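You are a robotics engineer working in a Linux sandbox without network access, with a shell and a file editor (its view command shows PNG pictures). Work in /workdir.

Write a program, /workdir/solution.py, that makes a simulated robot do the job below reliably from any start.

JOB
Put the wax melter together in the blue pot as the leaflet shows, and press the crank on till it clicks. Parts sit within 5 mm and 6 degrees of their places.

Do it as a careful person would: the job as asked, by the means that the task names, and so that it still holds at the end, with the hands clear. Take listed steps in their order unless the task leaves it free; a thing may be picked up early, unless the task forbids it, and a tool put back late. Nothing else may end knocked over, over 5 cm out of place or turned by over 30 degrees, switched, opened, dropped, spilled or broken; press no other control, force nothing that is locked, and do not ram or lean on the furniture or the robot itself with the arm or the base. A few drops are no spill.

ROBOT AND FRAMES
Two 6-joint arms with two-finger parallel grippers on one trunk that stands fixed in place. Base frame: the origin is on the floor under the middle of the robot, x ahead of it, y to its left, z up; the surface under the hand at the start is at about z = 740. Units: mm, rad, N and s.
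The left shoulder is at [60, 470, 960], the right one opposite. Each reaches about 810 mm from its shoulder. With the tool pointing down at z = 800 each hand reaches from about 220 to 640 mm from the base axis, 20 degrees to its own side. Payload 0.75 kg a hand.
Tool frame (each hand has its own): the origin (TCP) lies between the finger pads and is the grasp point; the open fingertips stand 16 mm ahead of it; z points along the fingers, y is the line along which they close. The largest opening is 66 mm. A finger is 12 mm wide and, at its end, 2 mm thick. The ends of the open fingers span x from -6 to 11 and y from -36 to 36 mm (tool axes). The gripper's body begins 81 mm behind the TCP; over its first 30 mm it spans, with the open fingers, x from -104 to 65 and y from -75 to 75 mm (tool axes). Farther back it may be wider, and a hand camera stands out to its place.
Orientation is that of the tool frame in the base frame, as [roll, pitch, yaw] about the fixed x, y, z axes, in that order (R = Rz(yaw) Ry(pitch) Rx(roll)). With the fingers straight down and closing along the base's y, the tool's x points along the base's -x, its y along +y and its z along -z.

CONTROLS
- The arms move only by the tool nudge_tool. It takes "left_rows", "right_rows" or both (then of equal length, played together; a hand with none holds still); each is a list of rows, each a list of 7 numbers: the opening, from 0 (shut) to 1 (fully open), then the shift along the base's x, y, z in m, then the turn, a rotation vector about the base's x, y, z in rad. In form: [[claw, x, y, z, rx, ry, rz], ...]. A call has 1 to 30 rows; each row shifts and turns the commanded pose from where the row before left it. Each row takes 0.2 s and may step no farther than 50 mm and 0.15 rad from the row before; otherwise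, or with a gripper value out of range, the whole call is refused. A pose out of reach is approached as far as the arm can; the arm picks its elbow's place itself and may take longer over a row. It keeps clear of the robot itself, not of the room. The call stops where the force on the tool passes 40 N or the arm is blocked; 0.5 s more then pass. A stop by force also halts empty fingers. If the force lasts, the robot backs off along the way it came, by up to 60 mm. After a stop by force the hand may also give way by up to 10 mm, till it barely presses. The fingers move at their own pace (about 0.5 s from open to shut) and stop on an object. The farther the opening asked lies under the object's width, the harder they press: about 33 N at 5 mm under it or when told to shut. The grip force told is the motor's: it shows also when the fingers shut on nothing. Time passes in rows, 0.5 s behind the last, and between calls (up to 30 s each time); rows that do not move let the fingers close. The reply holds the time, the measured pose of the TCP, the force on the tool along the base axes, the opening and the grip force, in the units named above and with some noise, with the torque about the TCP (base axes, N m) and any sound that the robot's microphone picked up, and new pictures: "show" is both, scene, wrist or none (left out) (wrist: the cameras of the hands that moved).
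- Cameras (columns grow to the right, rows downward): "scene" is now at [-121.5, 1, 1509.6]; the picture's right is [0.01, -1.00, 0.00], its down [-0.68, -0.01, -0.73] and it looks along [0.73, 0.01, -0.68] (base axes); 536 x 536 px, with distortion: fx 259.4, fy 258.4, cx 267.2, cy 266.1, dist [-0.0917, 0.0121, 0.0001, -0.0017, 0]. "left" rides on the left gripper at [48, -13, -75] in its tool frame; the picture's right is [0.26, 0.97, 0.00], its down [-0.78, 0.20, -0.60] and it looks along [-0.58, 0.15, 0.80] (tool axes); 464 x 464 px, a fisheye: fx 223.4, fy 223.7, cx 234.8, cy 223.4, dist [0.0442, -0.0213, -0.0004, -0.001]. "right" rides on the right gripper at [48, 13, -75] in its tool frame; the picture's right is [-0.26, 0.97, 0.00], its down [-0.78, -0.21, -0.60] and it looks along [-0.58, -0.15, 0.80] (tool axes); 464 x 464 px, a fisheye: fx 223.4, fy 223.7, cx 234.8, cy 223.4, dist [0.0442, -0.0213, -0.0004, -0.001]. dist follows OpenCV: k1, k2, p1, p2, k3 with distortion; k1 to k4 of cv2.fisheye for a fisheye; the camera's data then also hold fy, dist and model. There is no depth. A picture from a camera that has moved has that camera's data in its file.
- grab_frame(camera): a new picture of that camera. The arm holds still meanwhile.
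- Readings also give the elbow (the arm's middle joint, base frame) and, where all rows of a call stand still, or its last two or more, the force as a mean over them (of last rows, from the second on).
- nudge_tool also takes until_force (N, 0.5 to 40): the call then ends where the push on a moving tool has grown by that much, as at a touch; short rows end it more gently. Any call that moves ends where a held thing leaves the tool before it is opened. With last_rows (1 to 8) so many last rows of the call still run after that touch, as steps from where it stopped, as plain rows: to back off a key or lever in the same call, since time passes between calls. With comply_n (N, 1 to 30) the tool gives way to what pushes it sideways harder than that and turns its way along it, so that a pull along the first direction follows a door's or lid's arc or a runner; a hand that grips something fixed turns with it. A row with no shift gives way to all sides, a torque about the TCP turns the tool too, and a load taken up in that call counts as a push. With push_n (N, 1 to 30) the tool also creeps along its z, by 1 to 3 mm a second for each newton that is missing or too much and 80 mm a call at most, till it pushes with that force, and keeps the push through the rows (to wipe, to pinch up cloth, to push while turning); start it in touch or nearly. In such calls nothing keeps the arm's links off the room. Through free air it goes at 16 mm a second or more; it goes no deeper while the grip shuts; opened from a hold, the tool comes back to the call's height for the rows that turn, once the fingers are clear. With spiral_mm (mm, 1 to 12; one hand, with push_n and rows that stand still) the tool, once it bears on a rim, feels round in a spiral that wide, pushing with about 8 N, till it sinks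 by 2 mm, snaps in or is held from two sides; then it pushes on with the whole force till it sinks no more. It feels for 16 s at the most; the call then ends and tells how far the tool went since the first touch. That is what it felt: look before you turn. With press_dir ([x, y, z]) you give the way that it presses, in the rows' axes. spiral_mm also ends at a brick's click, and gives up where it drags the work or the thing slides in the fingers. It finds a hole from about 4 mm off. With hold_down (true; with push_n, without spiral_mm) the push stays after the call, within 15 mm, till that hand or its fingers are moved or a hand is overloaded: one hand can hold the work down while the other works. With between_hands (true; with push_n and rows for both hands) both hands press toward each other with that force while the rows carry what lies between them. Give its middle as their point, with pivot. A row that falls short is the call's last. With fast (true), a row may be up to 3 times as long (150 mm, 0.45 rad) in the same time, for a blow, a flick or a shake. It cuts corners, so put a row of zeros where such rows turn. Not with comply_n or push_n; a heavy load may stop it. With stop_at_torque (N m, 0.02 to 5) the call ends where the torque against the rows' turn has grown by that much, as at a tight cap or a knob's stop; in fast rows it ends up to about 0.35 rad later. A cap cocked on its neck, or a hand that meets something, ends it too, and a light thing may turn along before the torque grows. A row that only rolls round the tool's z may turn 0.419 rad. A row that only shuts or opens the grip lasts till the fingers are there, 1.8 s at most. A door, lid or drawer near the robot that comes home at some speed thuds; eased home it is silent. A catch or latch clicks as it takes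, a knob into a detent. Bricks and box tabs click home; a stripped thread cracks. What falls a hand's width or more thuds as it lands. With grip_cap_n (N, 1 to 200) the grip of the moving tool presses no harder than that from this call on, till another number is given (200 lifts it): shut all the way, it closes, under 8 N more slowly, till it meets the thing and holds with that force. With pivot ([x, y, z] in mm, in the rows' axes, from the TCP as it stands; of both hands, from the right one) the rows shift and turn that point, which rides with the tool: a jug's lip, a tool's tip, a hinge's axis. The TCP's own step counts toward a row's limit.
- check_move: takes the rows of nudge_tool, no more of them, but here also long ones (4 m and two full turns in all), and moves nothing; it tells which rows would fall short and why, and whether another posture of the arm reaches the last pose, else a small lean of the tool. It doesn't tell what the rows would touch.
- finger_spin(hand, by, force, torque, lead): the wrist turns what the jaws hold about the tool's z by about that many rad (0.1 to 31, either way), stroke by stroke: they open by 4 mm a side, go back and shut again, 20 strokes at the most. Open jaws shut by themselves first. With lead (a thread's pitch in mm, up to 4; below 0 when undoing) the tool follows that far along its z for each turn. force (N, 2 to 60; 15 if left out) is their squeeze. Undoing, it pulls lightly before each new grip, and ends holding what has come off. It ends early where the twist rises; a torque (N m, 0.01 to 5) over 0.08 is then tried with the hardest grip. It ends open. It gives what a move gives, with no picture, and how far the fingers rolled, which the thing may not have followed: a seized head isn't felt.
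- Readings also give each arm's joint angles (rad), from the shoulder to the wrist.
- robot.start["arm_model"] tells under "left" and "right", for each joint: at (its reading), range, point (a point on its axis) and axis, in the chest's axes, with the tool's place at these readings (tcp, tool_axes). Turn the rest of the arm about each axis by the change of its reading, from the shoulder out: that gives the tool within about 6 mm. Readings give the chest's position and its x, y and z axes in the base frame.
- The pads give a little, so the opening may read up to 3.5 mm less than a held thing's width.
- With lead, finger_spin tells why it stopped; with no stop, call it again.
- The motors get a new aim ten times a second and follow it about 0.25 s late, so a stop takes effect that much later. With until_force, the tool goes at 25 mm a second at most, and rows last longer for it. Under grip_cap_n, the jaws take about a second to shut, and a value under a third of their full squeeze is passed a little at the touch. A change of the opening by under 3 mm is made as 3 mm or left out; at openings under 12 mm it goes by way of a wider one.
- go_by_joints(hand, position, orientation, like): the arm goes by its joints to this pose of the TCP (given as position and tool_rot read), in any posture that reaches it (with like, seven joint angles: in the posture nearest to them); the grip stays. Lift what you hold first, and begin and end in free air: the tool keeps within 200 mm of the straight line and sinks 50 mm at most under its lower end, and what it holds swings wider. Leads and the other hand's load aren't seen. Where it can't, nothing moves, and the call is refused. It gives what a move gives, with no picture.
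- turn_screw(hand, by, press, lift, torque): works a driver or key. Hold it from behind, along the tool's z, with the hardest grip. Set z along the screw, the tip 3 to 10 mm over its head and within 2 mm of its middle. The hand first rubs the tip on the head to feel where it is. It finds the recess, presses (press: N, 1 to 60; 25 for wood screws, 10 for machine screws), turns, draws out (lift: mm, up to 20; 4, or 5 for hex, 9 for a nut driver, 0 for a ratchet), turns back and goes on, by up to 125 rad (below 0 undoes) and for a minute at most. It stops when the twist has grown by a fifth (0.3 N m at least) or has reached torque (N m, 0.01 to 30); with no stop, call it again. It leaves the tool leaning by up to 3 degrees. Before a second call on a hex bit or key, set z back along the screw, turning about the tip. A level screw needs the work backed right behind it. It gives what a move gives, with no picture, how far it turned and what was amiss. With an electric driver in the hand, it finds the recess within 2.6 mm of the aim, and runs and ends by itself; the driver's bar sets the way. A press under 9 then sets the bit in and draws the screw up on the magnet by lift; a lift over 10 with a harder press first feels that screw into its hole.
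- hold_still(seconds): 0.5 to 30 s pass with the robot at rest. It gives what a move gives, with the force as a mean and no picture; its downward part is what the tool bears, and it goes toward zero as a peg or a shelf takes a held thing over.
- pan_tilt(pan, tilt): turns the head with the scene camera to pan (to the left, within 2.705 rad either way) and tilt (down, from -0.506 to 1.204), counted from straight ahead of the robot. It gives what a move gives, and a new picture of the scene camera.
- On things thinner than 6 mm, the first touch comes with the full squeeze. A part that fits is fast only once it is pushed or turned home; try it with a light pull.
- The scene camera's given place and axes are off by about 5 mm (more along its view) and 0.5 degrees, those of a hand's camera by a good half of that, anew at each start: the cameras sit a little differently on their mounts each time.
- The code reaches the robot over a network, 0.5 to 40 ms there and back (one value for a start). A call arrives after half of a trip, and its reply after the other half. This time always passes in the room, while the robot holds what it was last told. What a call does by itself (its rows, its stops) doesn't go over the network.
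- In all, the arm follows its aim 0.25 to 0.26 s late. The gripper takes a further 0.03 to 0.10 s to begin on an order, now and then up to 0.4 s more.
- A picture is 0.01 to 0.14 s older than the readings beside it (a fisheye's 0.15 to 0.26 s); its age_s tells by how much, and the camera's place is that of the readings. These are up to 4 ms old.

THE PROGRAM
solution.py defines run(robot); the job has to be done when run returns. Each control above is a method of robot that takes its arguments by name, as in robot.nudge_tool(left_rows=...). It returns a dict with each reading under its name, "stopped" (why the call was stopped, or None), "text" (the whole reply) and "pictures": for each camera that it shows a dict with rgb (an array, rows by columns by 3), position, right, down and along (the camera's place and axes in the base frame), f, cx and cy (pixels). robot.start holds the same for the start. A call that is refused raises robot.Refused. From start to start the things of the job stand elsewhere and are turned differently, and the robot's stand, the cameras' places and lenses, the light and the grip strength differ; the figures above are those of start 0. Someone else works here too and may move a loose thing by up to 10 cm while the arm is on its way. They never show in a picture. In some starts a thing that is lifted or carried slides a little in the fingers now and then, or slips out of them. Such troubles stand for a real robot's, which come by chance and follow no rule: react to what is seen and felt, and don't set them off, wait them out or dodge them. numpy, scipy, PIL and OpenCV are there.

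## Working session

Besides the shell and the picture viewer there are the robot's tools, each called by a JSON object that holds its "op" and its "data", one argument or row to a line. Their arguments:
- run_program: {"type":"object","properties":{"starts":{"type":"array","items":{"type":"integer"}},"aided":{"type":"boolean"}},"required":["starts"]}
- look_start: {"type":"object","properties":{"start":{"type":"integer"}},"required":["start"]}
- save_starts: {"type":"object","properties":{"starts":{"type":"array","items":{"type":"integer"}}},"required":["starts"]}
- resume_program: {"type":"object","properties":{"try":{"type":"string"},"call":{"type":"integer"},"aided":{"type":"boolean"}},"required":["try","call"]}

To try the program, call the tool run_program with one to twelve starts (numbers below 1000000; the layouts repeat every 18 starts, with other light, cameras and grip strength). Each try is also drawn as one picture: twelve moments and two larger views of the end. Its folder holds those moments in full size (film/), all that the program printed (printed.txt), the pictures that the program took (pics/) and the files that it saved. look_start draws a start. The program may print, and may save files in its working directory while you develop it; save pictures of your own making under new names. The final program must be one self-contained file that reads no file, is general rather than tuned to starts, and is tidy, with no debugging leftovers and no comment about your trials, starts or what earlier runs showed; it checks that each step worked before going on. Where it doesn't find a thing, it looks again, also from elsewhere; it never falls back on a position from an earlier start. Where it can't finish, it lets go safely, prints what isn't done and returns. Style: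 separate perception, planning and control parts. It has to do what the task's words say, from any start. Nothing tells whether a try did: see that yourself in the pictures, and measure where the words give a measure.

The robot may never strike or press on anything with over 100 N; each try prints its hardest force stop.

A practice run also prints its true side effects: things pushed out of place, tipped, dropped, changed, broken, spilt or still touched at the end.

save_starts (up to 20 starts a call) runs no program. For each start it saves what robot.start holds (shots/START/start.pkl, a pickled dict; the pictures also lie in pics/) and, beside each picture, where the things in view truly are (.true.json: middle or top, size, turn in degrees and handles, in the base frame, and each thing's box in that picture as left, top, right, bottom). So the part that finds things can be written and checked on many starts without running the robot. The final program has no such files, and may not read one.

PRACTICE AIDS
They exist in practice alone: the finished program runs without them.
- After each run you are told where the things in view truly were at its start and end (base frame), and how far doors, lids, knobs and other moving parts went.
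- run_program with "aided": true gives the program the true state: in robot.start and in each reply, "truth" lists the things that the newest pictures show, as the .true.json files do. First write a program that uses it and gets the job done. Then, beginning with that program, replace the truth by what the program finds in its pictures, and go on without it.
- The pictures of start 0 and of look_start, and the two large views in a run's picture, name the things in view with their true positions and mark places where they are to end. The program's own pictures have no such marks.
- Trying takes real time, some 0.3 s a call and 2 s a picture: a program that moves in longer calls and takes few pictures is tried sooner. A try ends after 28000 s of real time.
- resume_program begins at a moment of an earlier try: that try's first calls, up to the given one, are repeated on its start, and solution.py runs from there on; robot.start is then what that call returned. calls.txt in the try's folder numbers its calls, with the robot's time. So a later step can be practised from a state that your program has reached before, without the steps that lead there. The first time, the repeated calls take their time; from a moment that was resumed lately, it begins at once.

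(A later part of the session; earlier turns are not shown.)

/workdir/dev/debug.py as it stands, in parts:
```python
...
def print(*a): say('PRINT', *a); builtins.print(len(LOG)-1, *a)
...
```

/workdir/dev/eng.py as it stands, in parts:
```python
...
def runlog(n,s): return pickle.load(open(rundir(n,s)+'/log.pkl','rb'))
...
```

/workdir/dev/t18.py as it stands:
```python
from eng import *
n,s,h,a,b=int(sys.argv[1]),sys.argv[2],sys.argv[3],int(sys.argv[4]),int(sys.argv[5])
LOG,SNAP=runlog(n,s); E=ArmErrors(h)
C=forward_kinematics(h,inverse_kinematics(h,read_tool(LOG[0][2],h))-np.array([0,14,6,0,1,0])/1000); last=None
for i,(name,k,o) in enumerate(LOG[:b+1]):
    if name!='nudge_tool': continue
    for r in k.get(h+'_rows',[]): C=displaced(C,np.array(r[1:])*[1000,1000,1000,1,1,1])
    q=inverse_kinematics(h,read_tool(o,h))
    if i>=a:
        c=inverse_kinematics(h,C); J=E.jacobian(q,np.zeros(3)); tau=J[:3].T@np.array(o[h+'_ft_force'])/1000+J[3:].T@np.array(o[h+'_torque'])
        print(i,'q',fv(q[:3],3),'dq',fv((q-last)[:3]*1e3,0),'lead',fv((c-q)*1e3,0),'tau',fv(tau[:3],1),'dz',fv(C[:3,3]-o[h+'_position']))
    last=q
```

```bash
cd /workdir && awk '/PLAN wax pot/{p=1} p{print} /CHECK wax pot/{exit}' runs/018_start66/trace.txt | cut -c1-190
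```

```text
112 PLAN wax pot left cost 2.8 lean 0 q 0.43,0.77,1.14,-0.01,1.24,-0.01 > 1.04,0.81,1.00,-0.01,1.34,-0.87 goal (398.8,-16.4,763.0 y-84.2 t0.0)
113    . l swing<travel at 378.2,-12.8,871.5 e 2.9,1.4,1.3 eq -6,4,-12,0,9,4 bias -2,4,-0,-0,-3,0 F -4,5,1 w 65.9
115    . l swing<travel at 307.4,7.6,867.4 e 1.0,1.2,-2.7 eq -3,4,1,1,-1,-5 bias -1,3,-1,-0,-3,2 F 5,-11,-1 w 65.9
116   see pot 0.66 (399.5,-17.6,742.9 y28.4 t0.2) T[396.3,-18.2,740 y28 t0]
116   see trivet 0.71 (398.9,-17.0,747.9 y28.1 t0.2) T[396.0,-17.0,745 y28 t0]
117    . l slide<travel at 308.1,7.5,910.4 e 0.7,-0.1,-1.3 eq -1,5,-4,0,2,-1 bias -1,2,0,-0,-3,2 F 0,-0,-4 w 65.9
118    . l swing<travel at 537.7,223.4,911.6 e 1.8,3.2,-0.1 eq -7,-0,1,0,-1,-8 bias 1,2,0,-0,-3,4 F -10,5,-1 w 65.9
119    . l slide<travel at 535.6,220.6,882.2 e -0.3,0.5,0.7 eq -1,-3,3,2,-1,0 bias 1,3,-1,-1,-3,4 F 2,-1,3 w 65.9
121    . l swing<travel at 563.4,291.8,882.4 e 0.3,5.0,0.9 eq -8,-7,9,-3,-2,7 bias 4,4,-4,-0,-2,3 F 12,-4,-1 w 65.9
122   see wax pot 0.65 (567.0,310.2,744.7 y0.3 t0.1) T[566.0,306.0,744 y0 t0]
124    . l slide<pick at 547.7,251.0,882.6 e -1.5,-2.7,0.3 eq 6,-5,8,-0,-8,5 bias 2,6,-7,-0,1,1 F -10,5,-0 w 23.1
125    . l slide<pick at 548.9,252.5,853.0 e -0.3,-1.3,1.2 eq 1,-3,1,3,-1,-1 bias 2,6,-7,-1,1,2 F 1,-2,3 w 23.1
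126    . l slide<settle at 548.9,252.5,838.6 e -0.3,-1.2,0.8 eq 1,-2,1,3,-2,-3 bias 2,7,-8,-1,1,2 F 2,-0,4 w 23.1
127    . l creep<settle at 548.9,254.2,838.2 e -0.3,0.5,0.4 eq 0,-1,1,-2,2,5 bias 2,7,-8,-1,1,1 F -6,3,1 w 23.1
128 grip -> 2.3 30.7
129    . l slide<put_in at 547.0,254.3,864.7 e -1.9,0.2,-9.5 eq -0,19,-3,3,4,2 bias 2,-5,-7,-2,-0,0 F 1,-1,-8 w 2.3
130    . l slide<travel at 546.5,254.0,990.4 e -0.5,-0.3,-0.1 eq -1,-7,13,4,-9,2 bias 2,-3,-13,-3,3,0 F -14,8,-9 w 2.3
131    . l swing<travel at 339.4,-6.9,991.0 e -2.6,-2.1,0.5 eq 5,20,-39,4,27,-6 bias 1,-15,14,-4,-14,2 F -8,13,-7 w 2.3
132    . l slide<travel at 342.0,-2.0,934.8 e -0.1,2.9,-4.6 eq -4,-1,17,3,-5,-1 bias 2,-15,4,-5,-13,2 F 9,-17,-3 w 2.3
133 held wax pot 0.73 shift 2.5,-0.4,-0.6 turn 0.2,-0.1,-0.8 (399.2,-10.4,841.2 y-83.2 t0.8) T[397.0,-12.0,836 y-81 t1]
135    . l slide<settle at 340.9,-7.0,926.6 e -0.6,0.3,1.8 eq -1,-10,12,4,-8,-3 bias 2,-10,-2,-6,-10,3 F -1,2,-2 w 2.3
136    . l creep<settle at 342.2,-7.2,924.7 e 0.7,-0.3,0.0 eq -1,-1,1,-0,-4,-0 bias 2,-10,-2,-6,-9,3 F 1,-1,-2 w 2.3
137    . l creep<settle at 342.1,-7.2,924.7 e 0.5,-0.4,-0.0 eq 0,-0,0,-2,-3,1 bias 2,-10,-2,-5,-9,3 F 5,-6,-3 w 2.3
138    . l creep<enter at 341.4,-7.1,921.8 e -0.4,0.1,2.0 eq 0,-2,-2,1,4,2 bias 2,-10,-2,-5,-9,3 F -4,8,-4 w 2.3
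139    . l creep<enter at 342.0,-7.7,914.6 e -0.0,-0.0,0.5 eq -0,-3,4,1,-3,1 bias 2,-10,-2,-5,-9,3 F -6,12,-5 w 2.3
139 enter True off -0.0,-0.1,-6.4
140    . l slide<sink at 341.2,-6.5,899.6 e -0.5,1.1,-2.1 eq 0,0,6,-1,-1,-2 bias 2,-10,-2,-5,-9,3 F 0,-1,-2 w 2.3
141    . l slide<sink at 341.4,-6.7,888.4 e -0.1,0.9,-0.3 eq -0,-5,11,-0,-7,-0 bias 2,-10,-2,-5,-9,3 F 0,-2,-1 w 2.3
142    . l slide<sink at 341.6,-7.4,878.2 e 0.3,0.1,2.5 eq -1,-5,1,2,-0,-3 bias 2,-10,-2,-5,-9,3 F 1,-1,-1 w 2.3
143    . l slide<settle at 341.6,-7.2,869.6 e 0.3,0.2,3.9 eq -1,-7,0,2,3,-1 bias 2,-8,-2,-6,-9,3 F 1,-1,-1 w 2.3
144    . l creep<settle at 341.1,-6.3,864.7 e -0.4,1.0,-1.2 eq -0,1,2,-1,3,1 bias 2,-9,-3,-5,-10,3 F -7,12,-4 w 2.3
145    . l creep<settle at 341.7,-7.5,864.5 e 0.2,-0.3,-1.3 eq -0,3,-1,0,-2,2 bias 2,-9,-2,-5,-10,2 F 1,-1,-7 w 2.3
146    . l creep<enter at 342.6,-9.6,864.6 e 0.8,-2.1,3.6 eq 1,-6,-1,0,-7,-1 bias 2,-9,-2,-5,-10,2 F -1,2,-2 w 2.3
147    . l creep<enter at 341.9,-7.9,856.2 e 0.2,-0.1,1.1 eq 1,-2,0,-2,-0,0 bias 2,-9,-2,-5,-10,2 F -6,10,-3 w 2.3
147 enter True off 0.4,-0.2,-5.6
148    . l creep<sink at 341.9,-7.9,855.7 e 0.2,0.1,2.7 eq 0,-5,1,-1,2,-1 bias 2,-9,-2,-5,-10,2 F -6,13,-1 w 2.3
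148 lowered wax pot True off 0.4,-0.2,-0.1,0.2,0.1,-0.1
150    . l slide<back_off at 344.2,-10.1,904.3 e 1.7,-0.5,7.6 eq -1,-18,9,-3,-12,2 bias 3,1,-6,-5,-4,2 F 1,-2,-4 w 16.4
151    . l swing<travel at 368.2,-7.5,903.7 e 3.1,-0.3,2.6 eq -4,4,-16,-0,7,-0 bias 4,0,3,-5,-6,2 F -8,11,-1 w 16.4
154    . l swing<travel at 434.0,-26.9,901.7 e 0.0,1.2,0.6 eq -1,-4,6,-2,1,-3 bias 4,2,2,-4,-6,2 F -10,14,-1 w 65.9
155   see pot 0.50 (400.1,-18.1,742.3 y28.8 t0.5) T[396.3,-18.2,740 y28 t0]
155   see wax pot 0.72 (400.2,-17.4,762.6 y-84.0 t0.4) T[398.0,-18.0,760 y-82 t0]
155   see wax pot 0.72 (400.1,-17.3,763.0 y-84.0 t0.5) T[398.0,-18.0,760 y-82 t0]
155 CHECK wax pot 0.0
```

```bash
cd /workdir && awk 'NR>=120 && NR<=290 {d=$2-l; l=$2; printf "%s:%.1f%s ", $1, d, ($4=="grab_frame"?"G\n":"")}' runs/017_start66/calls.txt; echo; ls runs/017_start66/pics | grep png | tr '\n' ' ' | cut -c1-1500
```

```text
120:244.3 121:1.5 122:1.3 123:1.3 124:1.2 125:0.9 126:0.9 127:1.0 128:1.3 129:1.7 130:2.2 131:3.5 132:1.5 133:0.8 134:0.1G
 135:1.1 136:0.9 137:1.0 138:0.9 139:0.9 140:1.4 141:1.3 142:1.3 143:1.1 144:1.0 145:0.9 146:0.9 147:1.0 148:0.9 149:0.9 150:0.9 151:1.0 152:0.9 153:0.9 154:1.0 155:0.9 156:2.1 157:1.0 158:1.5 159:0.7 160:0.1G
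 161:1.2 162:0.9 163:0.9 164:1.0 165:0.9 166:0.9 167:0.9 168:1.0 169:0.9 170:0.9 171:1.6 172:0.9 173:1.5 174:0.8 175:0.1G
 176:1.1 177:0.9 178:1.0 179:0.9 180:0.9 181:1.0 182:0.9 183:1.3 184:1.4 185:1.1 186:1.1 187:0.9 188:1.0 189:0.9 190:0.9 191:1.0 192:0.9 193:0.9 194:1.0 195:0.9 196:0.9 197:0.9 198:1.0 199:2.1 200:0.9 201:1.6 202:0.7 203:0.1G
 204:1.3 205:0.9 206:0.9 207:0.9 208:1.4 209:1.1 210:1.3 211:1.2 212:0.9 213:0.9 214:1.0 215:0.9 216:0.9 217:0.9 218:1.0 219:0.9 220:0.9 221:1.0 222:0.9 223:0.9 224:1.0 225:0.9 226:0.9 227:2.2 228:0.9 229:1.3 230:0.8 231:0.1G
 232:1.1 233:1.0 234:0.9 235:0.9 236:0.9 237:1.0 238:0.9 239:1.3 240:1.6 241:0.9 242:1.5 243:0.8 244:0.1G
 245:1.1 246:0.9 247:1.1 248:0.9 249:0.9 250:1.3 251:1.4 252:1.3 253:1.1 254:1.0 255:0.9 256:0.9 257:1.0 258:0.9 259:0.9 260:0.9 261:1.0 262:0.9 263:1.0 264:0.9 265:0.9 266:0.9 267:1.0 268:1.1 269:2.1 270:3.6 271:2.7 272:1.1 273:1.4 274:0.9 275:1.3 276:1.8 277:3.0 278:1.5 279:0.8 280:1.5 281:0.7 282:3.2 283:1.1 284:0.8 285:1.3 286:0.7 287:1.5 288:1.3 289:1.5 290:1.2 
000_left.png 000_right.png 000_scene.png 004_scene.png 006_left.png 009_left.png 011_left.png 014_left.png 016_left.png 019_left.png 021_left.png 024_left.png 026_left.png 029_left.png 031_left.png 036_right.png 038_right.png 041_right.png 044_right.png 046_right.png 049_right.png 051_right.png 054_right.png 056_right.png 059_right.png 061_right.png 064_right.png 066_right.png 081_right.png 084_right.png 089_left.png 094_left.png 098_left.png 100_left.png 112_left.png 113_scene.png 132_left.png 134_left.png 137_left.png 139_left.png 141_left.png 143_left.png 158_left.png 159_scene.png 185_left.png 186_scene.png 200_left.png 201_scene.png 229_left.png 230_scene.png 258_left.png 259_scene.png 271_left.png 272_scene.png 309_left.png 311_left.png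 314_left.png 316_left.png 328_left.png 329_scene.png 362_left.png 364_left.png 368_right.png 370_right.png 381_right.png 394_right.png 397_right.png 399_right.png 401_right.png 408_right.png 416_right.png 418_right.png 421_right.png 423_right.png 426_right.png 428_right.png 437_right.png 438_scene.png 466_right.png 468_right.png 472_left.png 474_left.png 487_left.png 489_left.png 491_left.png 493_left.png 496_left.png 499_left.png 509_left.png 522_left.png 524_left.png 528_left.png 530_left.png 540_left.png 551_left.png 553_left.png 556_left.png 558_left.png 571_left.png 573_left.png 576_right.png 578_right.png 588_right.png 600_right.png 602_right.png 605_right.png 607_right.png 619_right.png 630_right.png 632_right.png 642_right.png 65
```

```bash
cd /workdir/dev && python3 t18.py 18 84 left 124 168
```

```text
124 q 0.208,0.711,1.237 dq -1,19,13 lead -5,0,-11,-0,3,2 tau 0.5,-1.2,-0.8 dz 3.0,1.9,2.8
125 q 0.209,0.715,1.241 dq 0,4,4 lead 2,-3,-22,-7,4,9 tau -0.1,0.6,2.7 dz 6.5,-1.1,8.0
126 q 0.209,0.716,1.237 dq 0,1,-4 lead 2,-32,-16,-5,-0,7 tau 0.2,1.8,1.0 dz 8.3,-1.9,21.5
127 q 0.209,0.716,1.237 dq 1,0,-0 lead 1,-33,-15,-3,-1,6 tau 0.1,0.3,0.2 dz 8.3,-2.0,21.5
128 q 0.208,0.686,1.194 dq -1,-30,-43 lead 3,-45,-26,-1,2,3 tau 0.3,4.5,2.0 dz 10.2,-3.5,31.5
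129 q 0.208,0.624,0.900 dq 0,-62,-294 lead 2,-36,-27,-1,5,-2 tau 0.6,4.0,2.9 dz 2.2,-1.5,27.0
130 q 0.904,0.834,0.500 dq 696,210,-400 lead -8,-34,13,0,-18,-1 tau -0.2,4.1,4.7 dz 3.9,2.3,14.9
131 q 0.885,0.770,0.817 dq -19,-65,317 lead -7,-50,-12,1,4,-3 tau 0.3,1.6,-2.6 dz 4.4,0.8,30.8
132 q 0.885,0.768,0.821 dq 0,-2,4 lead -7,-48,-16,1,7,-3 tau 0.3,0.8,-3.0 dz 4.6,0.6,31.2
134 q 0.883,0.761,0.861 dq -2,-7,40 lead -7,-54,-2,3,-2,5 tau -0.3,0.8,-3.1 dz 3.6,0.3,30.6
135 q 0.883,0.760,0.863 dq -1,-0,2 lead -4,-47,-12,4,4,-1 tau 0.3,1.7,-1.7 dz 3.2,-1.1,29.6
136 q 0.882,0.761,0.862 dq -1,0,-1 lead -4,-50,-10,5,4,-1 tau 0.3,1.5,-2.5 dz 2.6,-1.1,30.7
137 q 0.881,0.757,0.871 dq -1,-4,9 lead -4,-45,-19,6,8,-1 tau 0.3,2.4,-1.5 dz 3.0,-2.0,30.7
138 q 0.881,0.754,0.870 dq -0,-3,-0 lead -4,-48,-14,1,1,-4 tau -0.0,1.8,-2.2 dz 4.0,-1.4,30.8
139 q 0.882,0.753,0.874 dq 0,-0,4 lead -5,-15,-18,4,5,-4 tau -0.1,1.8,1.3 dz 3.5,-1.3,13.7
140 q 0.882,0.752,0.886 dq 0,-2,12 lead -5,-5,-26,5,14,-5 tau 0.1,0.7,0.2 dz 3.1,-1.2,10.6
141 q 0.882,0.753,0.894 dq 0,1,8 lead -5,-11,-22,5,10,-4 tau -0.0,0.8,-0.2 dz 3.2,-1.4,12.7
142 q 0.882,0.753,0.874 dq 0,-0,-21 lead 1,-19,-35,5,7,1 tau -0.3,3.3,3.3 dz 2.9,-5.9,21.0
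143 q 0.881,0.752,0.875 dq -1,-1,2 lead -4,-36,-22,4,8,-4 tau -0.4,1.4,-1.8 dz 3.3,-2.3,26.7
144 q 0.880,0.751,0.880 dq -1,-1,5 lead -2,-37,-25,3,9,-3 tau -0.2,1.9,-1.2 dz 3.5,-2.8,27.9
145 q 0.880,0.753,0.881 dq -0,2,1 lead -3,-17,-22,4,7,-4 tau -0.0,1.3,-0.2 dz 3.3,-2.3,16.5
146 q 0.881,0.752,0.882 dq 1,-1,2 lead -4,-7,-23,5,9,-5 tau 0.1,0.9,0.3 dz 3.4,-1.8,10.8
147 q 0.880,0.754,0.881 dq -0,2,-1 lead -3,-8,-21,3,10,-4 tau 0.3,0.8,0.4 dz 2.9,-1.3,10.7
148 q 0.879,0.757,0.630 dq -2,3,-251 lead -2,-2,-46,2,12,0 tau 0.3,4.4,5.3 dz 2.9,-2.7,15.1
149 q 0.883,0.779,0.600 dq 4,22,-29 lead 3,-2,-43,-2,13,-7 tau -0.2,2.7,3.1 dz 0.9,-3.5,14.0
150 q 0.883,0.759,0.830 dq 0,-21,230 lead 0,-32,-35,1,10,-4 tau 0.1,1.4,-2.5 dz 3.1,-4.4,28.2
151 q 0.883,0.759,0.831 dq 0,0,1 lead 0,-32,-36,1,11,-4 tau -0.0,1.5,-2.3 dz 3.1,-4.4,28.4
153 q 0.883,0.759,0.855 dq -0,1,24 lead -3,-27,-19,6,3,-6 tau 0.4,1.0,-1.5 dz 2.9,-2.8,21.2
154 q 0.883,0.764,0.856 dq 0,5,2 lead -3,-10,-35,4,6,-2 tau 0.0,4.5,5.3 dz 4.8,-4.4,16.1
155 q 0.883,0.764,0.854 dq -0,-0,-2 lead -2,-36,-32,3,5,-3 tau -0.2,4.5,3.5 dz 4.6,-4.5,29.5
156 q 0.883,0.770,0.855 dq 0,6,1 lead -3,-8,-34,1,13,-3 tau -0.1,2.9,3.6 dz 4.2,-2.9,14.6
157 q 0.883,0.786,0.852 dq -0,16,-2 lead -2,-14,-31,-2,6,-3 tau 0.4,3.6,4.9 dz 5.2,-3.6,17.0
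158 q 0.884,0.785,0.885 dq 1,-2,33 lead -3,-34,-13,4,3,-3 tau 0.3,1.2,-1.6 dz 3.2,-2.6,22.8
159 q 0.884,0.787,0.932 dq 0,2,47 lead -4,-26,-20,4,9,-6 tau 0.3,1.1,-1.0 dz 4.0,-2.9,20.5
160 q 0.884,0.784,0.969 dq -0,-3,37 lead -4,-18,-21,3,7,-8 tau -0.1,1.7,0.0 dz 4.8,-2.9,16.2
161 q 0.884,0.802,0.982 dq -0,18,12 lead -4,-14,-17,1,0,-6 tau 0.3,2.2,2.6 dz 5.0,-3.1,12.9
162 q 0.884,0.815,0.973 dq 0,13,-9 lead -3,-16,-22,0,-4,-1 tau -0.4,3.7,5.1 dz 6.2,-5.2,15.4
163 q 0.884,0.820,0.974 dq -0,5,1 lead -2,-6,-32,1,5,1 tau 0.0,2.1,2.5 dz 5.8,-5.5,13.0
164 q 0.883,0.821,0.976 dq -1,1,2 lead -2,-4,-33,3,4,1 tau -0.1,2.0,3.3 dz 5.5,-5.9,11.9
165 q 0.882,0.822,0.970 dq -0,1,-6 lead -1,-5,-27,-6,6,1 tau 0.2,1.5,3.2 dz 5.4,-3.5,10.8
166 q 0.880,0.784,0.884 dq -3,-39,-86 lead 0,-32,-27,-2,10,2 tau 0.1,1.9,0.9 dz 3.6,-3.9,26.5
167 q 0.880,0.778,0.850 dq 1,-6,-34 lead -2,-35,-23,-4,3,-1 tau -0.0,1.8,0.8 dz 5.0,-2.7,26.8
168 q 0.919,0.789,0.834 dq 39,12,-16 lead 1,-4,-29,-3,10,1 tau 0.2,1.9,3.6 dz 2.8,-3.2,11.2
```

```bash
cd /workdir/dev && cat eng.py | head -40; python3 t18.py 18 66 left 124 152
```

```text
import glob,pickle,sys,time,os
for f in sorted(glob.glob('/workdir/src/[a-y]_*.py')): exec(compile(open(f).read(),f,'exec'))
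from vz import load,mont,lab,gam
np.set_printoptions(precision=2,suppress=True,linewidth=200)
NAMES={'water pot':'pot','trivet':'trivet','wax pot':'wax pot','stirrer':'stirrer','melter lid':'lid','wax strainer':'strainer','stopper':'stopper','dial thermometer':'thermometer','crank':'crank','stirrer block':'block','lid tray':'tray','pot tray':'tray'}
def true_pose(t,side=1):
    n=NAMES[t['name']]; c=t['centre']; y=(t['yaw']+90)*DEG
    if n=='crank':
        if t['tilt']>45: return shift(*c)@turn_z(y)@turn_x(side*88*DEG)@shift(26,0,-18)
        return shift(*c)@turn_z(y)@shift(26,0,-18)
    return shift(c[0],c[1],t['foot_top_z'][0])@turn_z(y)@shift({'pot':-11,'lid':-19}.get(n,0))
def true_things(truth): return {t['name']:Thing(NAMES[t['name']],true_pose(t)) for t in truth if t['name'] in NAMES}
def read_tool(o,h): return pose_of(o[h+'_position'],Rotation.from_euler('xyz',o[h+'_tool_rot']).as_matrix())
def mkview(o,h,E,pic=None):
    if h=='scene': return View(o['pictures'][h])
    return View((pic or o)['pictures'][h],E[h],read_tool(o,h),o[h+'_gripper_width'])
def draw(view,things,zoom=2,focus=None,size=None,fingers=False,others=()):
    ol=outlines_of([view],things,[*things,*others])+(outlines_of([view],view.fingers,[]) if fingers else [])
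    im=gam(view.lens['rgb'][...,::-1]); x0=y0=0; n=im.shape[0]
    if focus is not None:
        P=np.vstack([o.pixels for o in ol if o.thing is focus] or [np.array([[0,0],[n,n]])]); c=(P.min(0)+P.max(0))/2; n=(P.max(0)-P.min(0)).max()+14; x0,y0=c-n/2
    if size: zoom=size/n
    N=size or int(n*zoom)
    im=cv2.warpAffine(im,np.array([[zoom,0,-x0*zoom],[0,zoom,-y0*zoom]],float),(N,N),flags=cv2.INTER_CUBIC)
    for o in ol:
        for p in (o.pixels-(x0,y0))*zoom: cv2.circle(im,(int(p[0]*16),int(p[1]*16)),14,(255,0,255),-1,cv2.LINE_AA,4)
    return im
def all_truth(L): return list({t['name']:t for o in L[::-1] for t in o.get('truth',[])}.values())
def rundir(n,s): return glob.glob(f'/workdir/runs/{n:03d}_*start{s}')[0]
def runlog(n,s): return pickle.load(open(rundir(n,s)+'/log.pkl','rb'))
def with_rgb(n,s,LOG,i):
    o=dict(LOG[i][2]); o['pictures']={c:dict(p,rgb=cv2.imread(f'{rundir(n,s)}/pics/{i:03d}_{c}.png')[...,::-1].copy()) for c,p in o['pictures'].items()}; return o
def snapview(n,s,LOG,sn):
    tag,i,h,cam,mount,things=sn
    o=with_rgb(n,s,LOG,i); v=mkview(o,h,{h:ArmErrors(h)}); v.mount=mount; tool=cam@inverse(mount); v.errors.tool=lambda q:tool
    T=[]
    for name,pose,holder in things: t=Thing(name,pose); t.put(pose,holder=holder); T.append(t)
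    return v,T
def with_rgb(n,s,LOG,i):
    nums=sorted({int(os.path.basename(f).split('_')[0]) for f in glob.glob(rundir(n,s)+'/pics/*.png')}); idx=[j for j,l in enumerate(LOG) if l[2]['pictures']]
124 q 0.435,0.712,1.087 dq 79,1,-4 lead 3,1,-31,2,9,1 tau -0.4,1.0,3.0 dz 4.9,-4.4,8.5
125 q 0.430,0.747,1.123 dq -4,36,36 lead -4,-0,-9,-3,0,-1 tau 0.6,-1.7,-1.2 dz 3.5,1.4,2.7
126 q 0.430,0.765,1.140 dq -0,18,16 lead -2,0,-10,-5,1,7 tau -0.2,-2.0,-1.4 dz 3.2,0.5,2.8
127 q 0.430,0.765,1.141 dq 0,0,1 lead 2,-7,-19,-1,1,1 tau -0.0,0.4,1.9 dz 5.4,-3.2,9.0
128 q 0.430,0.766,1.140 dq 0,1,-1 lead 2,-7,-18,-1,0,-1 tau 0.3,0.7,2.1 dz 5.3,-3.1,9.0
129 q 0.430,0.743,1.091 dq -0,-23,-49 lead 2,-47,-24,-4,-1,-2 tau 0.2,4.1,1.9 dz 9.2,-4.5,32.4
130 q 0.430,0.693,0.760 dq -1,-50,-331 lead 3,-6,-38,-6,12,-2 tau -0.6,4.2,5.1 dz 3.0,-1.5,14.5
131 q 1.049,0.823,0.519 dq 620,130,-242 lead 2,-31,7,-8,-21,2 tau 0.0,3.6,4.3 dz 1.3,-1.6,15.2
132 q 1.041,0.763,0.818 dq -8,-60,300 lead -1,-50,-5,-8,-11,7 tau 0.4,1.4,-2.8 dz 3.6,-2.2,29.1
133 q 1.041,0.763,0.818 dq 0,0,0 lead -1,-50,-5,-8,-11,7 tau 0.1,1.3,-2.6 dz 3.6,-2.2,29.1
135 q 1.048,0.764,0.844 dq 7,1,25 lead 7,-13,-10,-10,-6,1 tau -0.1,1.5,1.4 dz -0.1,-4.2,10.3
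136 q 1.047,0.767,0.845 dq -1,3,1 lead 3,-18,-13,-7,-6,6 tau -0.3,1.4,0.6 dz 2.2,-3.9,14.2
137 q 1.047,0.766,0.846 dq 0,-0,0 lead 2,-33,-13,-3,-3,2 tau -0.5,1.7,-0.5 dz 1.7,-3.7,22.2
138 q 1.048,0.773,0.843 dq 0,6,-2 lead 2,-16,-10,-5,-12,0 tau -0.1,2.9,3.4 dz 2.6,-4.4,12.3
139 q 1.047,0.784,0.847 dq -0,11,4 lead 2,-16,-16,-7,-6,-0 tau -0.3,3.7,4.6 dz 2.7,-4.5,13.7
140 q 1.048,0.787,0.891 dq 1,4,44 lead 3,-19,-10,-5,-8,5 tau -0.0,1.2,0.7 dz 1.9,-4.7,13.7
141 q 1.048,0.787,0.928 dq 0,-0,38 lead 3,-14,-14,-5,-2,6 tau 0.6,0.6,-0.0 dz 1.6,-4.7,11.9
142 q 1.048,0.795,0.948 dq -0,8,20 lead 5,-14,-5,-7,-10,7 tau -0.0,0.7,0.2 dz 1.0,-4.3,9.2
143 q 1.048,0.802,0.964 dq -0,7,16 lead 5,-12,-4,-8,-13,7 tau -0.1,0.5,0.1 dz 1.1,-4.6,7.8
144 q 1.048,0.810,0.966 dq -0,8,2 lead 2,-18,-14,-4,-13,1 tau -0.1,3.9,5.0 dz 3.5,-7.0,14.4
145 q 1.048,0.811,0.965 dq -0,1,-1 lead 3,-44,-11,-5,-9,-0 tau -0.1,4.0,1.9 dz 3.8,-7.5,28.0
146 q 1.048,0.811,0.964 dq 1,0,-1 lead 2,-12,-11,-6,-3,0 tau -0.1,1.7,1.5 dz 2.4,-4.1,10.2
147 q 1.049,0.826,0.964 dq 1,15,0 lead 2,-16,-13,-4,-7,4 tau 0.1,3.1,4.2 dz 3.0,-5.7,12.7
148 q 1.049,0.826,0.965 dq 0,1,1 lead 2,-13,-13,-4,-12,4 tau -0.5,2.0,4.0 dz 3.0,-6.5,11.1
149 q 1.049,0.826,0.962 dq 0,-0,-3 lead 2,-13,-10,-5,-7,4 tau -0.3,1.6,3.2 dz 2.4,-4.9,10.1
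150 q 1.048,0.776,0.897 dq -1,-51,-65 lead 4,-28,-30,-2,5,-1 tau 0.2,1.8,0.5 dz 2.1,-6.7,24.8
151 q 1.009,0.825,0.807 dq -39,50,-90 lead 2,-11,-8,-4,-8,-2 tau 0.4,1.4,3.3 dz 1.9,-3.5,9.1
152 q 1.009,0.829,0.799 dq 0,4,-7 lead 2,-16,-1,-4,-13,1 tau -0.7,1.5,3.4 dz 1.9,-3.3,9.3
```

```bash
cd /workdir && for f in runs/0*/trace.txt; do awk -v f=$f '/PLAN/{p=$3" "$4; n++} /\. [lr] /{last=$4" "$6} /PRINT ! .*left the tool/{s=$0; sub(/.*stopped in row /,"",s); print f, "plan#" n, p, "| prev:", last, "| row", substr(s,1,3)}' $f; done | grep -v "runs/01[46]_"; grep -l "left the tool" runs/*/printed.txt | wc -l; ls -d runs/* | wc -l
```

```text
runs/009_start5/trace.txt plan#4 wax pot | prev: creep<settle 510.3,228.9,837.8 | row 6 (
runs/010_start29/trace.txt plan#6 strainer left | prev: slide<settle 581.9,176.2,784.7 | row 6 (
runs/011_start29/trace.txt plan#8 stopper left | prev: creep<settle 435.2,-32.9,911.4 | row 2 (
runs/011_start39/trace.txt plan#3 wax pot | prev: slide<settle 503.4,249.4,838.1 | row 6 (
runs/011_start41/trace.txt plan#5 lid right | prev: slide<settle 469.9,-280.1,789.6 | row 6 (
runs/012_start50/trace.txt plan#10 thermometer right | prev: slide<settle 293.0,-359.1,826.2 | row 5 (
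runs/013_start9/trace.txt plan#1 thermometer right | prev: slide<settle 410.7,-353.0,824.7 | row 5 (
runs/018_start66/trace.txt plan#5 lid right | prev: slide<put_in 526.0,-277.2,823.3 | row 5 (
runs/018_start80/trace.txt plan#2 trivet left | prev: slide<put_in 440.6,149.0,798.0 | row 5 (
runs/018_start80/trace.txt plan#10 thermometer right | prev: slide<settle 392.5,-415.8,826.2 | row 5 (
12
109
```

```bash
cd /workdir && for s in 66 80; do grep "PRINT ! .*left the tool" -B3 -A7 runs/018_start$s/trace.txt | cut -c1-230; echo; done; cat dev/probe2.py; ls -d runs/016*; for d in runs/016*; do echo $d; cut -c1-170 $d/printed.txt; done
```

```text
209    . r slide<settle at 527.9,-277.2,789.9 e 0.7,0.7,0.9 eq 1,-2,-0,1,-3,-4 bias 4,-3,5,0,-4,2 F -1,0,4 w 39.7
210 grip -> 18.3 30.8
211    . r slide<put_in at 526.0,-277.2,823.3 e -1.7,-0.1,-2.4 eq 1,5,-1,1,6,-4 bias 3,-4,6,0,-6,3 F 0,0,-7 w 18.3
212 PRINT ! ['stopped in row 5 (right hand): the held thing left the tool; the commanded pose is now the measured one']
212 PRINT Trying again, as a move was cut short (stopped in row 5 (right hand): the held thing left the tool; the commanded pose is now the measured one).
215    . r slide<back_off at 525.6,-278.3,944.4 e -0.7,-0.6,-2.0 eq 0,1,5,-2,-2,2 bias 3,-4,4,1,-5,3 F 1,1,-3 w 14.1
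216    . r swing<travel at 445.9,-210.3,962.2 e -2.4,0.1,-2.8 eq 1,-7,21,5,-15,-2 bias 3,-3,-8,-1,3,3 F 8,4,0 w 14.1
219    . r swing<travel at 420.9,-394.4,965.7 e 2.2,-0.1,0.7 eq -2,7,-11,1,6,3 bias 4,-4,-3,-1,1,2 F 8,3,1 w 65.9
221    . r swing<travel at 534.0,-344.8,964.9 e -0.7,1.1,-0.1 eq 5,1,-1,-5,4,12 bias 2,-5,-3,0,0,-4 F -7,-4,-1 w 65.9
223    . r swing<travel at 477.2,-263.8,964.2 e 0.9,1.4,-0.8 eq 1,3,-4,3,-4,-4 bias 2,-5,-2,-0,1,-3 F -12,-6,-3 w 65.9
224   seek lid 0.88 (524.3,-283.2,743.6 y2.3 t0.2) T[520.0,-283.7,744 y2 t0]

83    . l slide<settle at 440.9,149.3,763.4 e -0.5,-0.4,-0.1 eq 0,-0,1,3,-0,-4 bias 1,1,2,-4,-7,7 F -7,6,2 w 30.0
84 grip -> 9.2 32.9
85    . l slide<put_in at 440.6,149.0,798.0 e -1.0,-0.0,-1.4 eq 1,-0,6,2,-7,-1 bias 1,1,1,-5,-5,8 F 1,-0,-5 w 9.2
86 PRINT ! ['stopped in row 5 (left hand): the held thing left the tool; the commanded pose is now the measured one']
86 PRINT Trying again, as a move was cut short (stopped in row 5 (left hand): the held thing left the tool; the commanded pose is now the measured one).
89    . l slide<back_off at 440.6,148.7,925.1 e -0.2,0.1,-1.3 eq 1,6,-5,-2,7,1 bias 1,-0,2,-4,-7,7 F 1,-1,-4 w 14.0
90    . l swing<travel at 345.2,119.7,962.0 e -0.8,1.1,-3.0 eq -2,-9,25,4,-24,-7 bias 1,4,-14,-5,8,9 F 7,-7,0 w 14.0
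93    . l swing<travel at 372.1,302.6,966.0 e 1.6,-0.7,1.0 eq 0,8,-13,-2,12,4 bias 1,1,-7,-5,2,8 F 6,-4,1 w 66.1
95    . l swing<travel at 467.5,223.2,965.6 e -0.3,-0.5,0.6 eq 5,1,-1,-9,3,10 bias 0,1,-7,-1,1,4 F -6,7,-2 w 66.1
97    . l swing<travel at 400.7,153.6,963.8 e 0.3,0.0,-1.2 eq -0,-1,5,-0,-6,-2 bias 0,1,-8,-1,3,5 F -10,11,-4 w 66.1
98   seek trivet 0.76 (438.2,163.4,744.2 y4.8 t0.3) T[436.0,164.0,744 y5 t0]
--
350    . r slide<pick at 392.8,-415.4,840.4 e 0.5,0.7,1.1 eq -0,-3,-0,5,-0,-3 bias -3,0,8,-2,-6,8 F 1,1,3 w 50.1
351    . r slide<settle at 392.5,-415.8,826.2 e 0.2,0.4,1.0 eq -1,-1,-3,5,5,-4 bias -3,0,8,-3,-8,9 F 0,0,2 w 50.1
352 grip -> 28.6 33.1
353 PRINT ! ['stopped in row 5 (right hand): the held thing left the tool; the commanded pose is now the measured one']
353 PRINT Trying again, as a move was cut short (stopped in row 5 (right hand): the held thing left the tool; the commanded pose is now the measured one).
356    . r slide<back_off at 392.9,-415.2,897.7 e -0.1,0.7,-0.6 eq -0,3,-1,5,1,-7 bias -3,-0,9,-4,-8,11 F 0,0,-4 w 14.0
357    . r swing<travel at 334.9,-335.3,964.1 e 1.3,-1.4,-0.9 eq -0,4,-2,-9,-1,3 bias -3,-1,9,-1,-8,10 F 1,0,-4 w 14.0
360    . r swing<travel at 260.7,-505.1,963.2 e -0.7,0.4,-1.8 eq -1,1,5,3,-4,6 bias -2,-1,8,-2,-7,9 F 5,0,2 w 66.1
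362    . r swing<travel at 385.4,-485.2,964.4 e -0.1,0.8,-0.6 eq -1,0,0,7,-2,-4 bias -2,-2,8,-3,-6,10 F -5,0,-0 w 66.1
364    . r swing<travel at 363.6,-392.3,964.5 e 0.8,-0.8,-0.5 eq -1,-5,5,-4,-11,2 bias -2,-0,7,-3,-1,9 F -6,-3,-2 w 66.1
365   in block thermometer 0.75 (391.8,-419.2,749.0 y0.9 t0.2) T[392.0,-418.0,748 y5 t3]


# ---- practice: let things go on purpose, to exercise the recovery
CASES = {(502,-67): dict(stirrer='lift', turn=25), (478,-15): dict(strainer='way', stopper='way', turn=-25), (529,-20): dict(thermometer='lift', crank='lift'),
         (497,-23): dict(stopper='end', strainer='end', turn=25), (505,-27): dict(crank='way', trivet='lift', turn=-25), (447,8): dict(stirrer='lift', thermometer='lift'),
         (559,-75): dict(thermometer='way', turn=25), (553,-33): dict(stirrer='way', crank='end')}
CASE = {}
def _init(s, r, robot):
    c = TRUTH['water pot']['centre']; CASE.update(CASES[min(CASES, key=lambda k: math.hypot(k[0]-c[0], k[1]-c[1]))]); print(CASE)
wrap(Job, '__init__', _init)
RNG = np.random.RandomState(5)
_travel = Job.travel
def travel(s, arm, pose):
    t = s.held(arm)
    how = CASE.pop(t.name, None) if t and not is_lying(s.taken_from) else None
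    if not how: return _travel(s, arm, pose)
    a = RNG.uniform(0, 6.28) + s.home[0, 3]
    if how == 'lift': arm.slide(shift(7 * math.cos(a), 7 * math.sin(a)) @ arm.tool, 9)
    if how == 'way': _travel(s, arm, displaced(arm.tool, difference(arm.tool, pose) * 0.3))
    if how == 'end': _travel(s, arm, shift(9 * math.cos(a), 9 * math.sin(a)) @ pose)
    arm.grip(arm.opening + 14); arm.back_off(); arm.grip(0)
    raise Trouble(f'INJECTED {t.name} {how}')
Job.travel = travel
_return = Job.return_pot
def return_pot(s):
    s.home = spun(s.home, 1.3 * CASE.pop('turn', 0) * DEG); return _return(s)
Job.return_pot = return_pot
runs/016_start56
runs/016_start57
runs/016_start58
runs/016_start59
runs/016_start60
runs/016_start61
runs/016_start62
runs/016_start63
runs/016_start56
0 {'stirrer': 'lift', 'turn': 25}
162 Trouble: INJECTED stirrer lift
178 Trouble: no arm can move the stirrer to its place
178 Trouble: no arm can move the stirrer to its place
178 Trouble: no arm can move the stirrer to its place
178 Trouble: no arm can move the stirrer to its place
178 Trouble: no arm can move the stirrer to its place
178 Stopped, as no arm can move the stirrer to its place. Not put in: stirrer, lid, strainer, stopper, thermometer, crank
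179 clock 359.0 cpu 416 wall 1269
runs/016_start57
0 {'strainer': 'way', 'stopper': 'way', 'turn': -25}
233 Trouble: the strainer is no longer where it was
257 Trouble: INJECTED strainer way
312 Trouble: INJECTED stopper way
379 Trouble: the thermometer has turned
474 ! ['heard: snap']
539 clock 934.8 cpu 109 wall 1059
runs/016_start58
0 {'thermometer': 'lift', 'crank': 'lift'}
321 ! ['heard: thud, thud']
323 Trouble: INJECTED thermometer lift
369 Trouble: the thermometer is nowhere to be seen
411 Trouble: the thermometer is nowhere to be seen
453 Trouble: the thermometer is nowhere to be seen
495 Trouble: the thermometer is nowhere to be seen
537 Trouble: the thermometer is nowhere to be seen
537 Stopped, as the thermometer is nowhere to be seen. Not put in: thermometer, crank
538 clock 1736.9 cpu 1665 wall 3500
runs/016_start59
0 {'stopper': 'end', 'strainer': 'end', 'turn': 25}
175 lowered stirrer False off 3.5,5.3,6.7,1.2,-0.7,0.0
184 lowered stirrer False off 2.2,4.4,4.3,1.0,-0.6,0.1
264 Trouble: INJECTED strainer end
289 Trouble: INJECTED stopper end
297 Trouble: the stopper sits askew
312 Trouble: the stopper is not between the fingers
517 ! ['heard: snap']
604 clock 1133.4 cpu 196 wall 1467
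runs/016_start60
0 {'crank': 'way', 'trivet': 'lift', 'turn': -25}
93 Trouble: INJECTED trivet lift
390 Trouble: INJECTED crank way
460 ! ['heard: snap']
529 clock 902.2 cpu 88 wall 988
runs/016_start61
0 {'stirrer': 'lift', 'thermometer': 'lift'}
54 Trouble: the pot is no longer where it was
180 ! ['heard: thud, thud']
180 Trouble: INJECTED stirrer lift
219 Trouble: no arm can move the stirrer to its place
219 Trouble: no arm can move the stirrer to its place
219 Trouble: no arm can move the stirrer to its place
219 Trouble: no arm can move the stirrer to its place
219 Trouble: no arm can move the stirrer to its place
219 Stopped, as no arm can move the stirrer to its place. Not put in: stirrer, lid, strainer, stopper, thermometer, crank
220 clock 499.4 cpu 788 wall 1975
runs/016_start62
0 {'thermometer': 'way', 'turn': 25}
320 ! ['heard: thud, thud, thud']
322 Trouble: INJECTED thermometer way
368 Trouble: the thermometer is nowhere to be seen
410 Trouble: the thermometer is nowhere to be seen
422 Trouble: the thermometer is no longer where it was
452 Trouble: the thermometer is no longer where it was
482 Trouble: the thermometer is no longer where it was
482 Stopped, as the thermometer is no longer where it was. Not put in: thermometer, crank
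483 clock 1387.4 cpu 1233 wall 2835
runs/016_start63
0 {'stirrer': 'way', 'crank': 'end'}
169 Trouble: INJECTED stirrer way
208 Trouble: no arm can move the stirrer to its place
208 Trouble: no arm can move the stirrer to its place
208 Trouble: no arm can move the stirrer to its place
208 Trouble: no arm can move the stirrer to its place
208 Trouble: no arm can move the stirrer to its place
208 Stopped, as no arm can move the stirrer to its place. Not put in: stirrer, lid, strainer, stopper, thermometer, crank
209 clock 489.8 cpu 699 wall 1850
```

```bash
cd /workdir/dev && cat > t19.py <<'E'
from eng import *
for s,n in ((56,'stirrer'),(61,'stirrer'),(63,'stirrer'),(58,'dial thermometer'),(62,'dial thermometer')):
    LOG,SNAP=runlog(16,s); last=None
    print('---',s)
    for i,(nm,k,o) in enumerate(LOG):
        for t in o.get('truth',[]) if o['pictures'] else []:
            if t['name']==n and t['centre']!=last: last=t['centre']; print(i,t['centre'],t['yaw'],t['tilt'],t['foot_top_z'])
    for t in LOG[0][2]['truth']:
        if t['name'] in('stirrer block','lid tray','dial thermometer','stirrer'): print('   ',t['name'],t['centre'],t['yaw'],t.get('size'))
E
python3 t19.py; for s in 56 61 63 58 62; do grep -A200 INJECTED ../runs/016_start$s/trace.txt | grep -E "seek|in block" | head -5 | cut -c1-150; done; ls ../runs/016_start56/film
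```

```text
--- 56
0 [343.0, -265.0, 820.0] -90.0 0 [749.0, 891.0]
170 [401.0, -313.0, 768.0] -125.0 107 [725.0, 810.0]
    stirrer [343.0, -265.0, 820.0] -90.0 [94.0, 8.0, 142.0]
    dial thermometer [343.0, -356.0, 784.0] -90.0 [30.0, 30.0, 71.0]
    stirrer block [343.0, -295.0, 760.0] -90.0 [170.0, 55.0, 32.0]
    lid tray [438.0, -311.0, 746.0] -90.0 [250.0, 300.0, 13.0]
--- 61
0 [299.0, -276.0, 820.0] -87.0 0 [749.0, 891.0]
187 [-82.0, -523.0, 4.0] -85.0 90 [-2.0, 11.0]
    stirrer [299.0, -276.0, 820.0] -87.0 [94.0, 8.0, 142.0]
    dial thermometer [304.0, -367.0, 784.0] -87.0 [30.0, 30.0, 71.0]
    stirrer block [300.0, -306.0, 760.0] -87.0 [170.0, 55.0, 32.0]
    lid tray [396.0, -316.0, 746.0] -87.0 [250.0, 300.0, 13.0]
--- 63
0 [403.0, -265.0, 820.0] -90.0 0 [749.0, 891.0]
176 [399.0, -155.0, 789.0] -173.0 53 [726.0, 852.0]
    stirrer [403.0, -265.0, 820.0] -90.0 [94.0, 8.0, 142.0]
    dial thermometer [404.0, -356.0, 784.0] -90.0 [30.0, 30.0, 71.0]
    stirrer block [403.0, -295.0, 760.0] -90.0 [170.0, 55.0, 32.0]
    lid tray [498.0, -310.0, 746.0] -90.0 [250.0, 300.0, 13.0]
--- 58
0 [353.0, -356.0, 784.0] -90.0 1 [748.0, 820.0]
329 [498.0, -560.0, 755.0] 63.0 90 [734.0, 776.0]
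    stirrer [353.0, -265.0, 820.0] -90.0 [94.0, 8.0, 142.0]
    dial thermometer [353.0, -356.0, 784.0] -90.0 [30.0, 30.0, 71.0]
    stirrer block [353.0, -295.0, 760.0] -90.0 [170.0, 55.0, 32.0]
    lid tray [448.0, -310.0, 746.0] -90.0 [250.0, 300.0, 13.0]
--- 62
0 [391.0, -418.0, 784.0] -88.0 1 [748.0, 820.0]
328 [415.0, -561.0, 776.0] 117.0 180 [740.0, 811.0]
    stirrer [388.0, -327.0, 820.0] -88.0 [94.0, 8.0, 142.0]
    dial thermometer [391.0, -418.0, 784.0] -88.0 [30.0, 30.0, 71.0]
    stirrer block [389.0, -357.0, 760.0] -88.0 [170.0, 55.0, 32.0]
    lid tray [484.0, -370.0, 746.0] -88.0 [250.0, 300.0, 13.0]
178   in block stirrer 0.30 (342.4,-272.1,749.8 y50.4 t0.4) T[401.0,-313.0,725 y-35 t107]
178   seek stirrer 0.60 (348.7,-265.2,763.3 y-179.6 t96.6) T[401.0,-313.0,725 y-35 t107]
197   in block stirrer 0.15 (303.9,-280.3,749.0 y38.0 t0.3) T[-82.0,-523.0,-2 y5 t90]
197   seek stirrer 0.36 (255.7,-200.9,742.3 y-170.0 t91.5) T[-82.0,-523.0,-2 y5 t90]
207   in block stirrer 0.23 (302.7,-275.4,749.1 y-30.5 t0.1) T[-82.0,-523.0,-2 y5 t90]
207   seek stirrer 0.46 (301.8,400.5,752.6 y87.1 t89.9) T[-82.0,-523.0,-2 y5 t90]
219   in block stirrer 0.17 (297.1,-273.2,749.1 y-36.4 t0.5) T[-82.0,-523.0,-2 y5 t90]
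184   in block stirrer 0.17 (407.0,-256.8,749.1 y41.3 t0.3) T[399.0,-155.0,726 y-83 t53]
184   seek stirrer 0.46 (415.5,-179.9,728.2 y37.3 t80.3) T[399.0,-155.0,726 y-83 t53]
194   in block stirrer 0.27 (405.6,-257.5,749.1 y-43.1 t0.2) T[399.0,-155.0,726 y-83 t53]
194   seek stirrer 0.45 (317.4,371.3,742.0 y-107.8 t91.0) T[399.0,-155.0,726 y-83 t53]
208   in block stirrer 0.19 (404.5,-258.1,749.7 y-32.3 t0.4) T[399.0,-155.0,726 y-83 t53]
335   in block thermometer 0.07 (355.6,-357.2,748.6 y-0.5 t0.1) T[498.0,-560.0,734 y153 t90]
335   seek thermometer 0.36 (358.4,-183.2,741.5 y-169.7 t77.8) T[498.0,-560.0,734 y153 t90]
344   in block thermometer 0.22 (349.4,-355.7,748.6 y-0.5 t0.1) T[498.0,-560.0,734 y153 t90]
344   seek thermometer 0.33 (357.8,398.4,744.3 y-172.7 t76.9) T[498.0,-560.0,734 y153 t90]
353   in block thermometer 0.07 (349.0,-350.7,748.6 y-0.5 t0.1) T[498.0,-560.0,734 y153 t90]
334   in block thermometer 0.17 (385.5,-417.2,748.9 y1.0 t0.1) T[415.0,-561.0,740 y-153 t180]
334   seek thermometer 0.41 (388.0,-247.8,744.2 y-159.7 t82.6) T[415.0,-561.0,740 y-153 t180]
343   in block thermometer 0.00 (385.3,-424.1,748.7 y1.0 t0.1) T[415.0,-561.0,740 y-153 t180]
343   seek thermometer 0.37 (414.4,48.5,751.4 y173.1 t68.1) T[415.0,-561.0,740 y-153 t180]
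352   in block thermometer 0.21 (385.8,-417.7,748.6 y1.0 t0.1) T[415.0,-561.0,740 y-153 t180]
00_0s.png
01_14s.png
02_37s.png
03_65s.png
04_86s.png
05_134s.png
06_159s.png
07_191s.png
08_215s.png
09_255s.png
10_300s.png
11_359s.png
```

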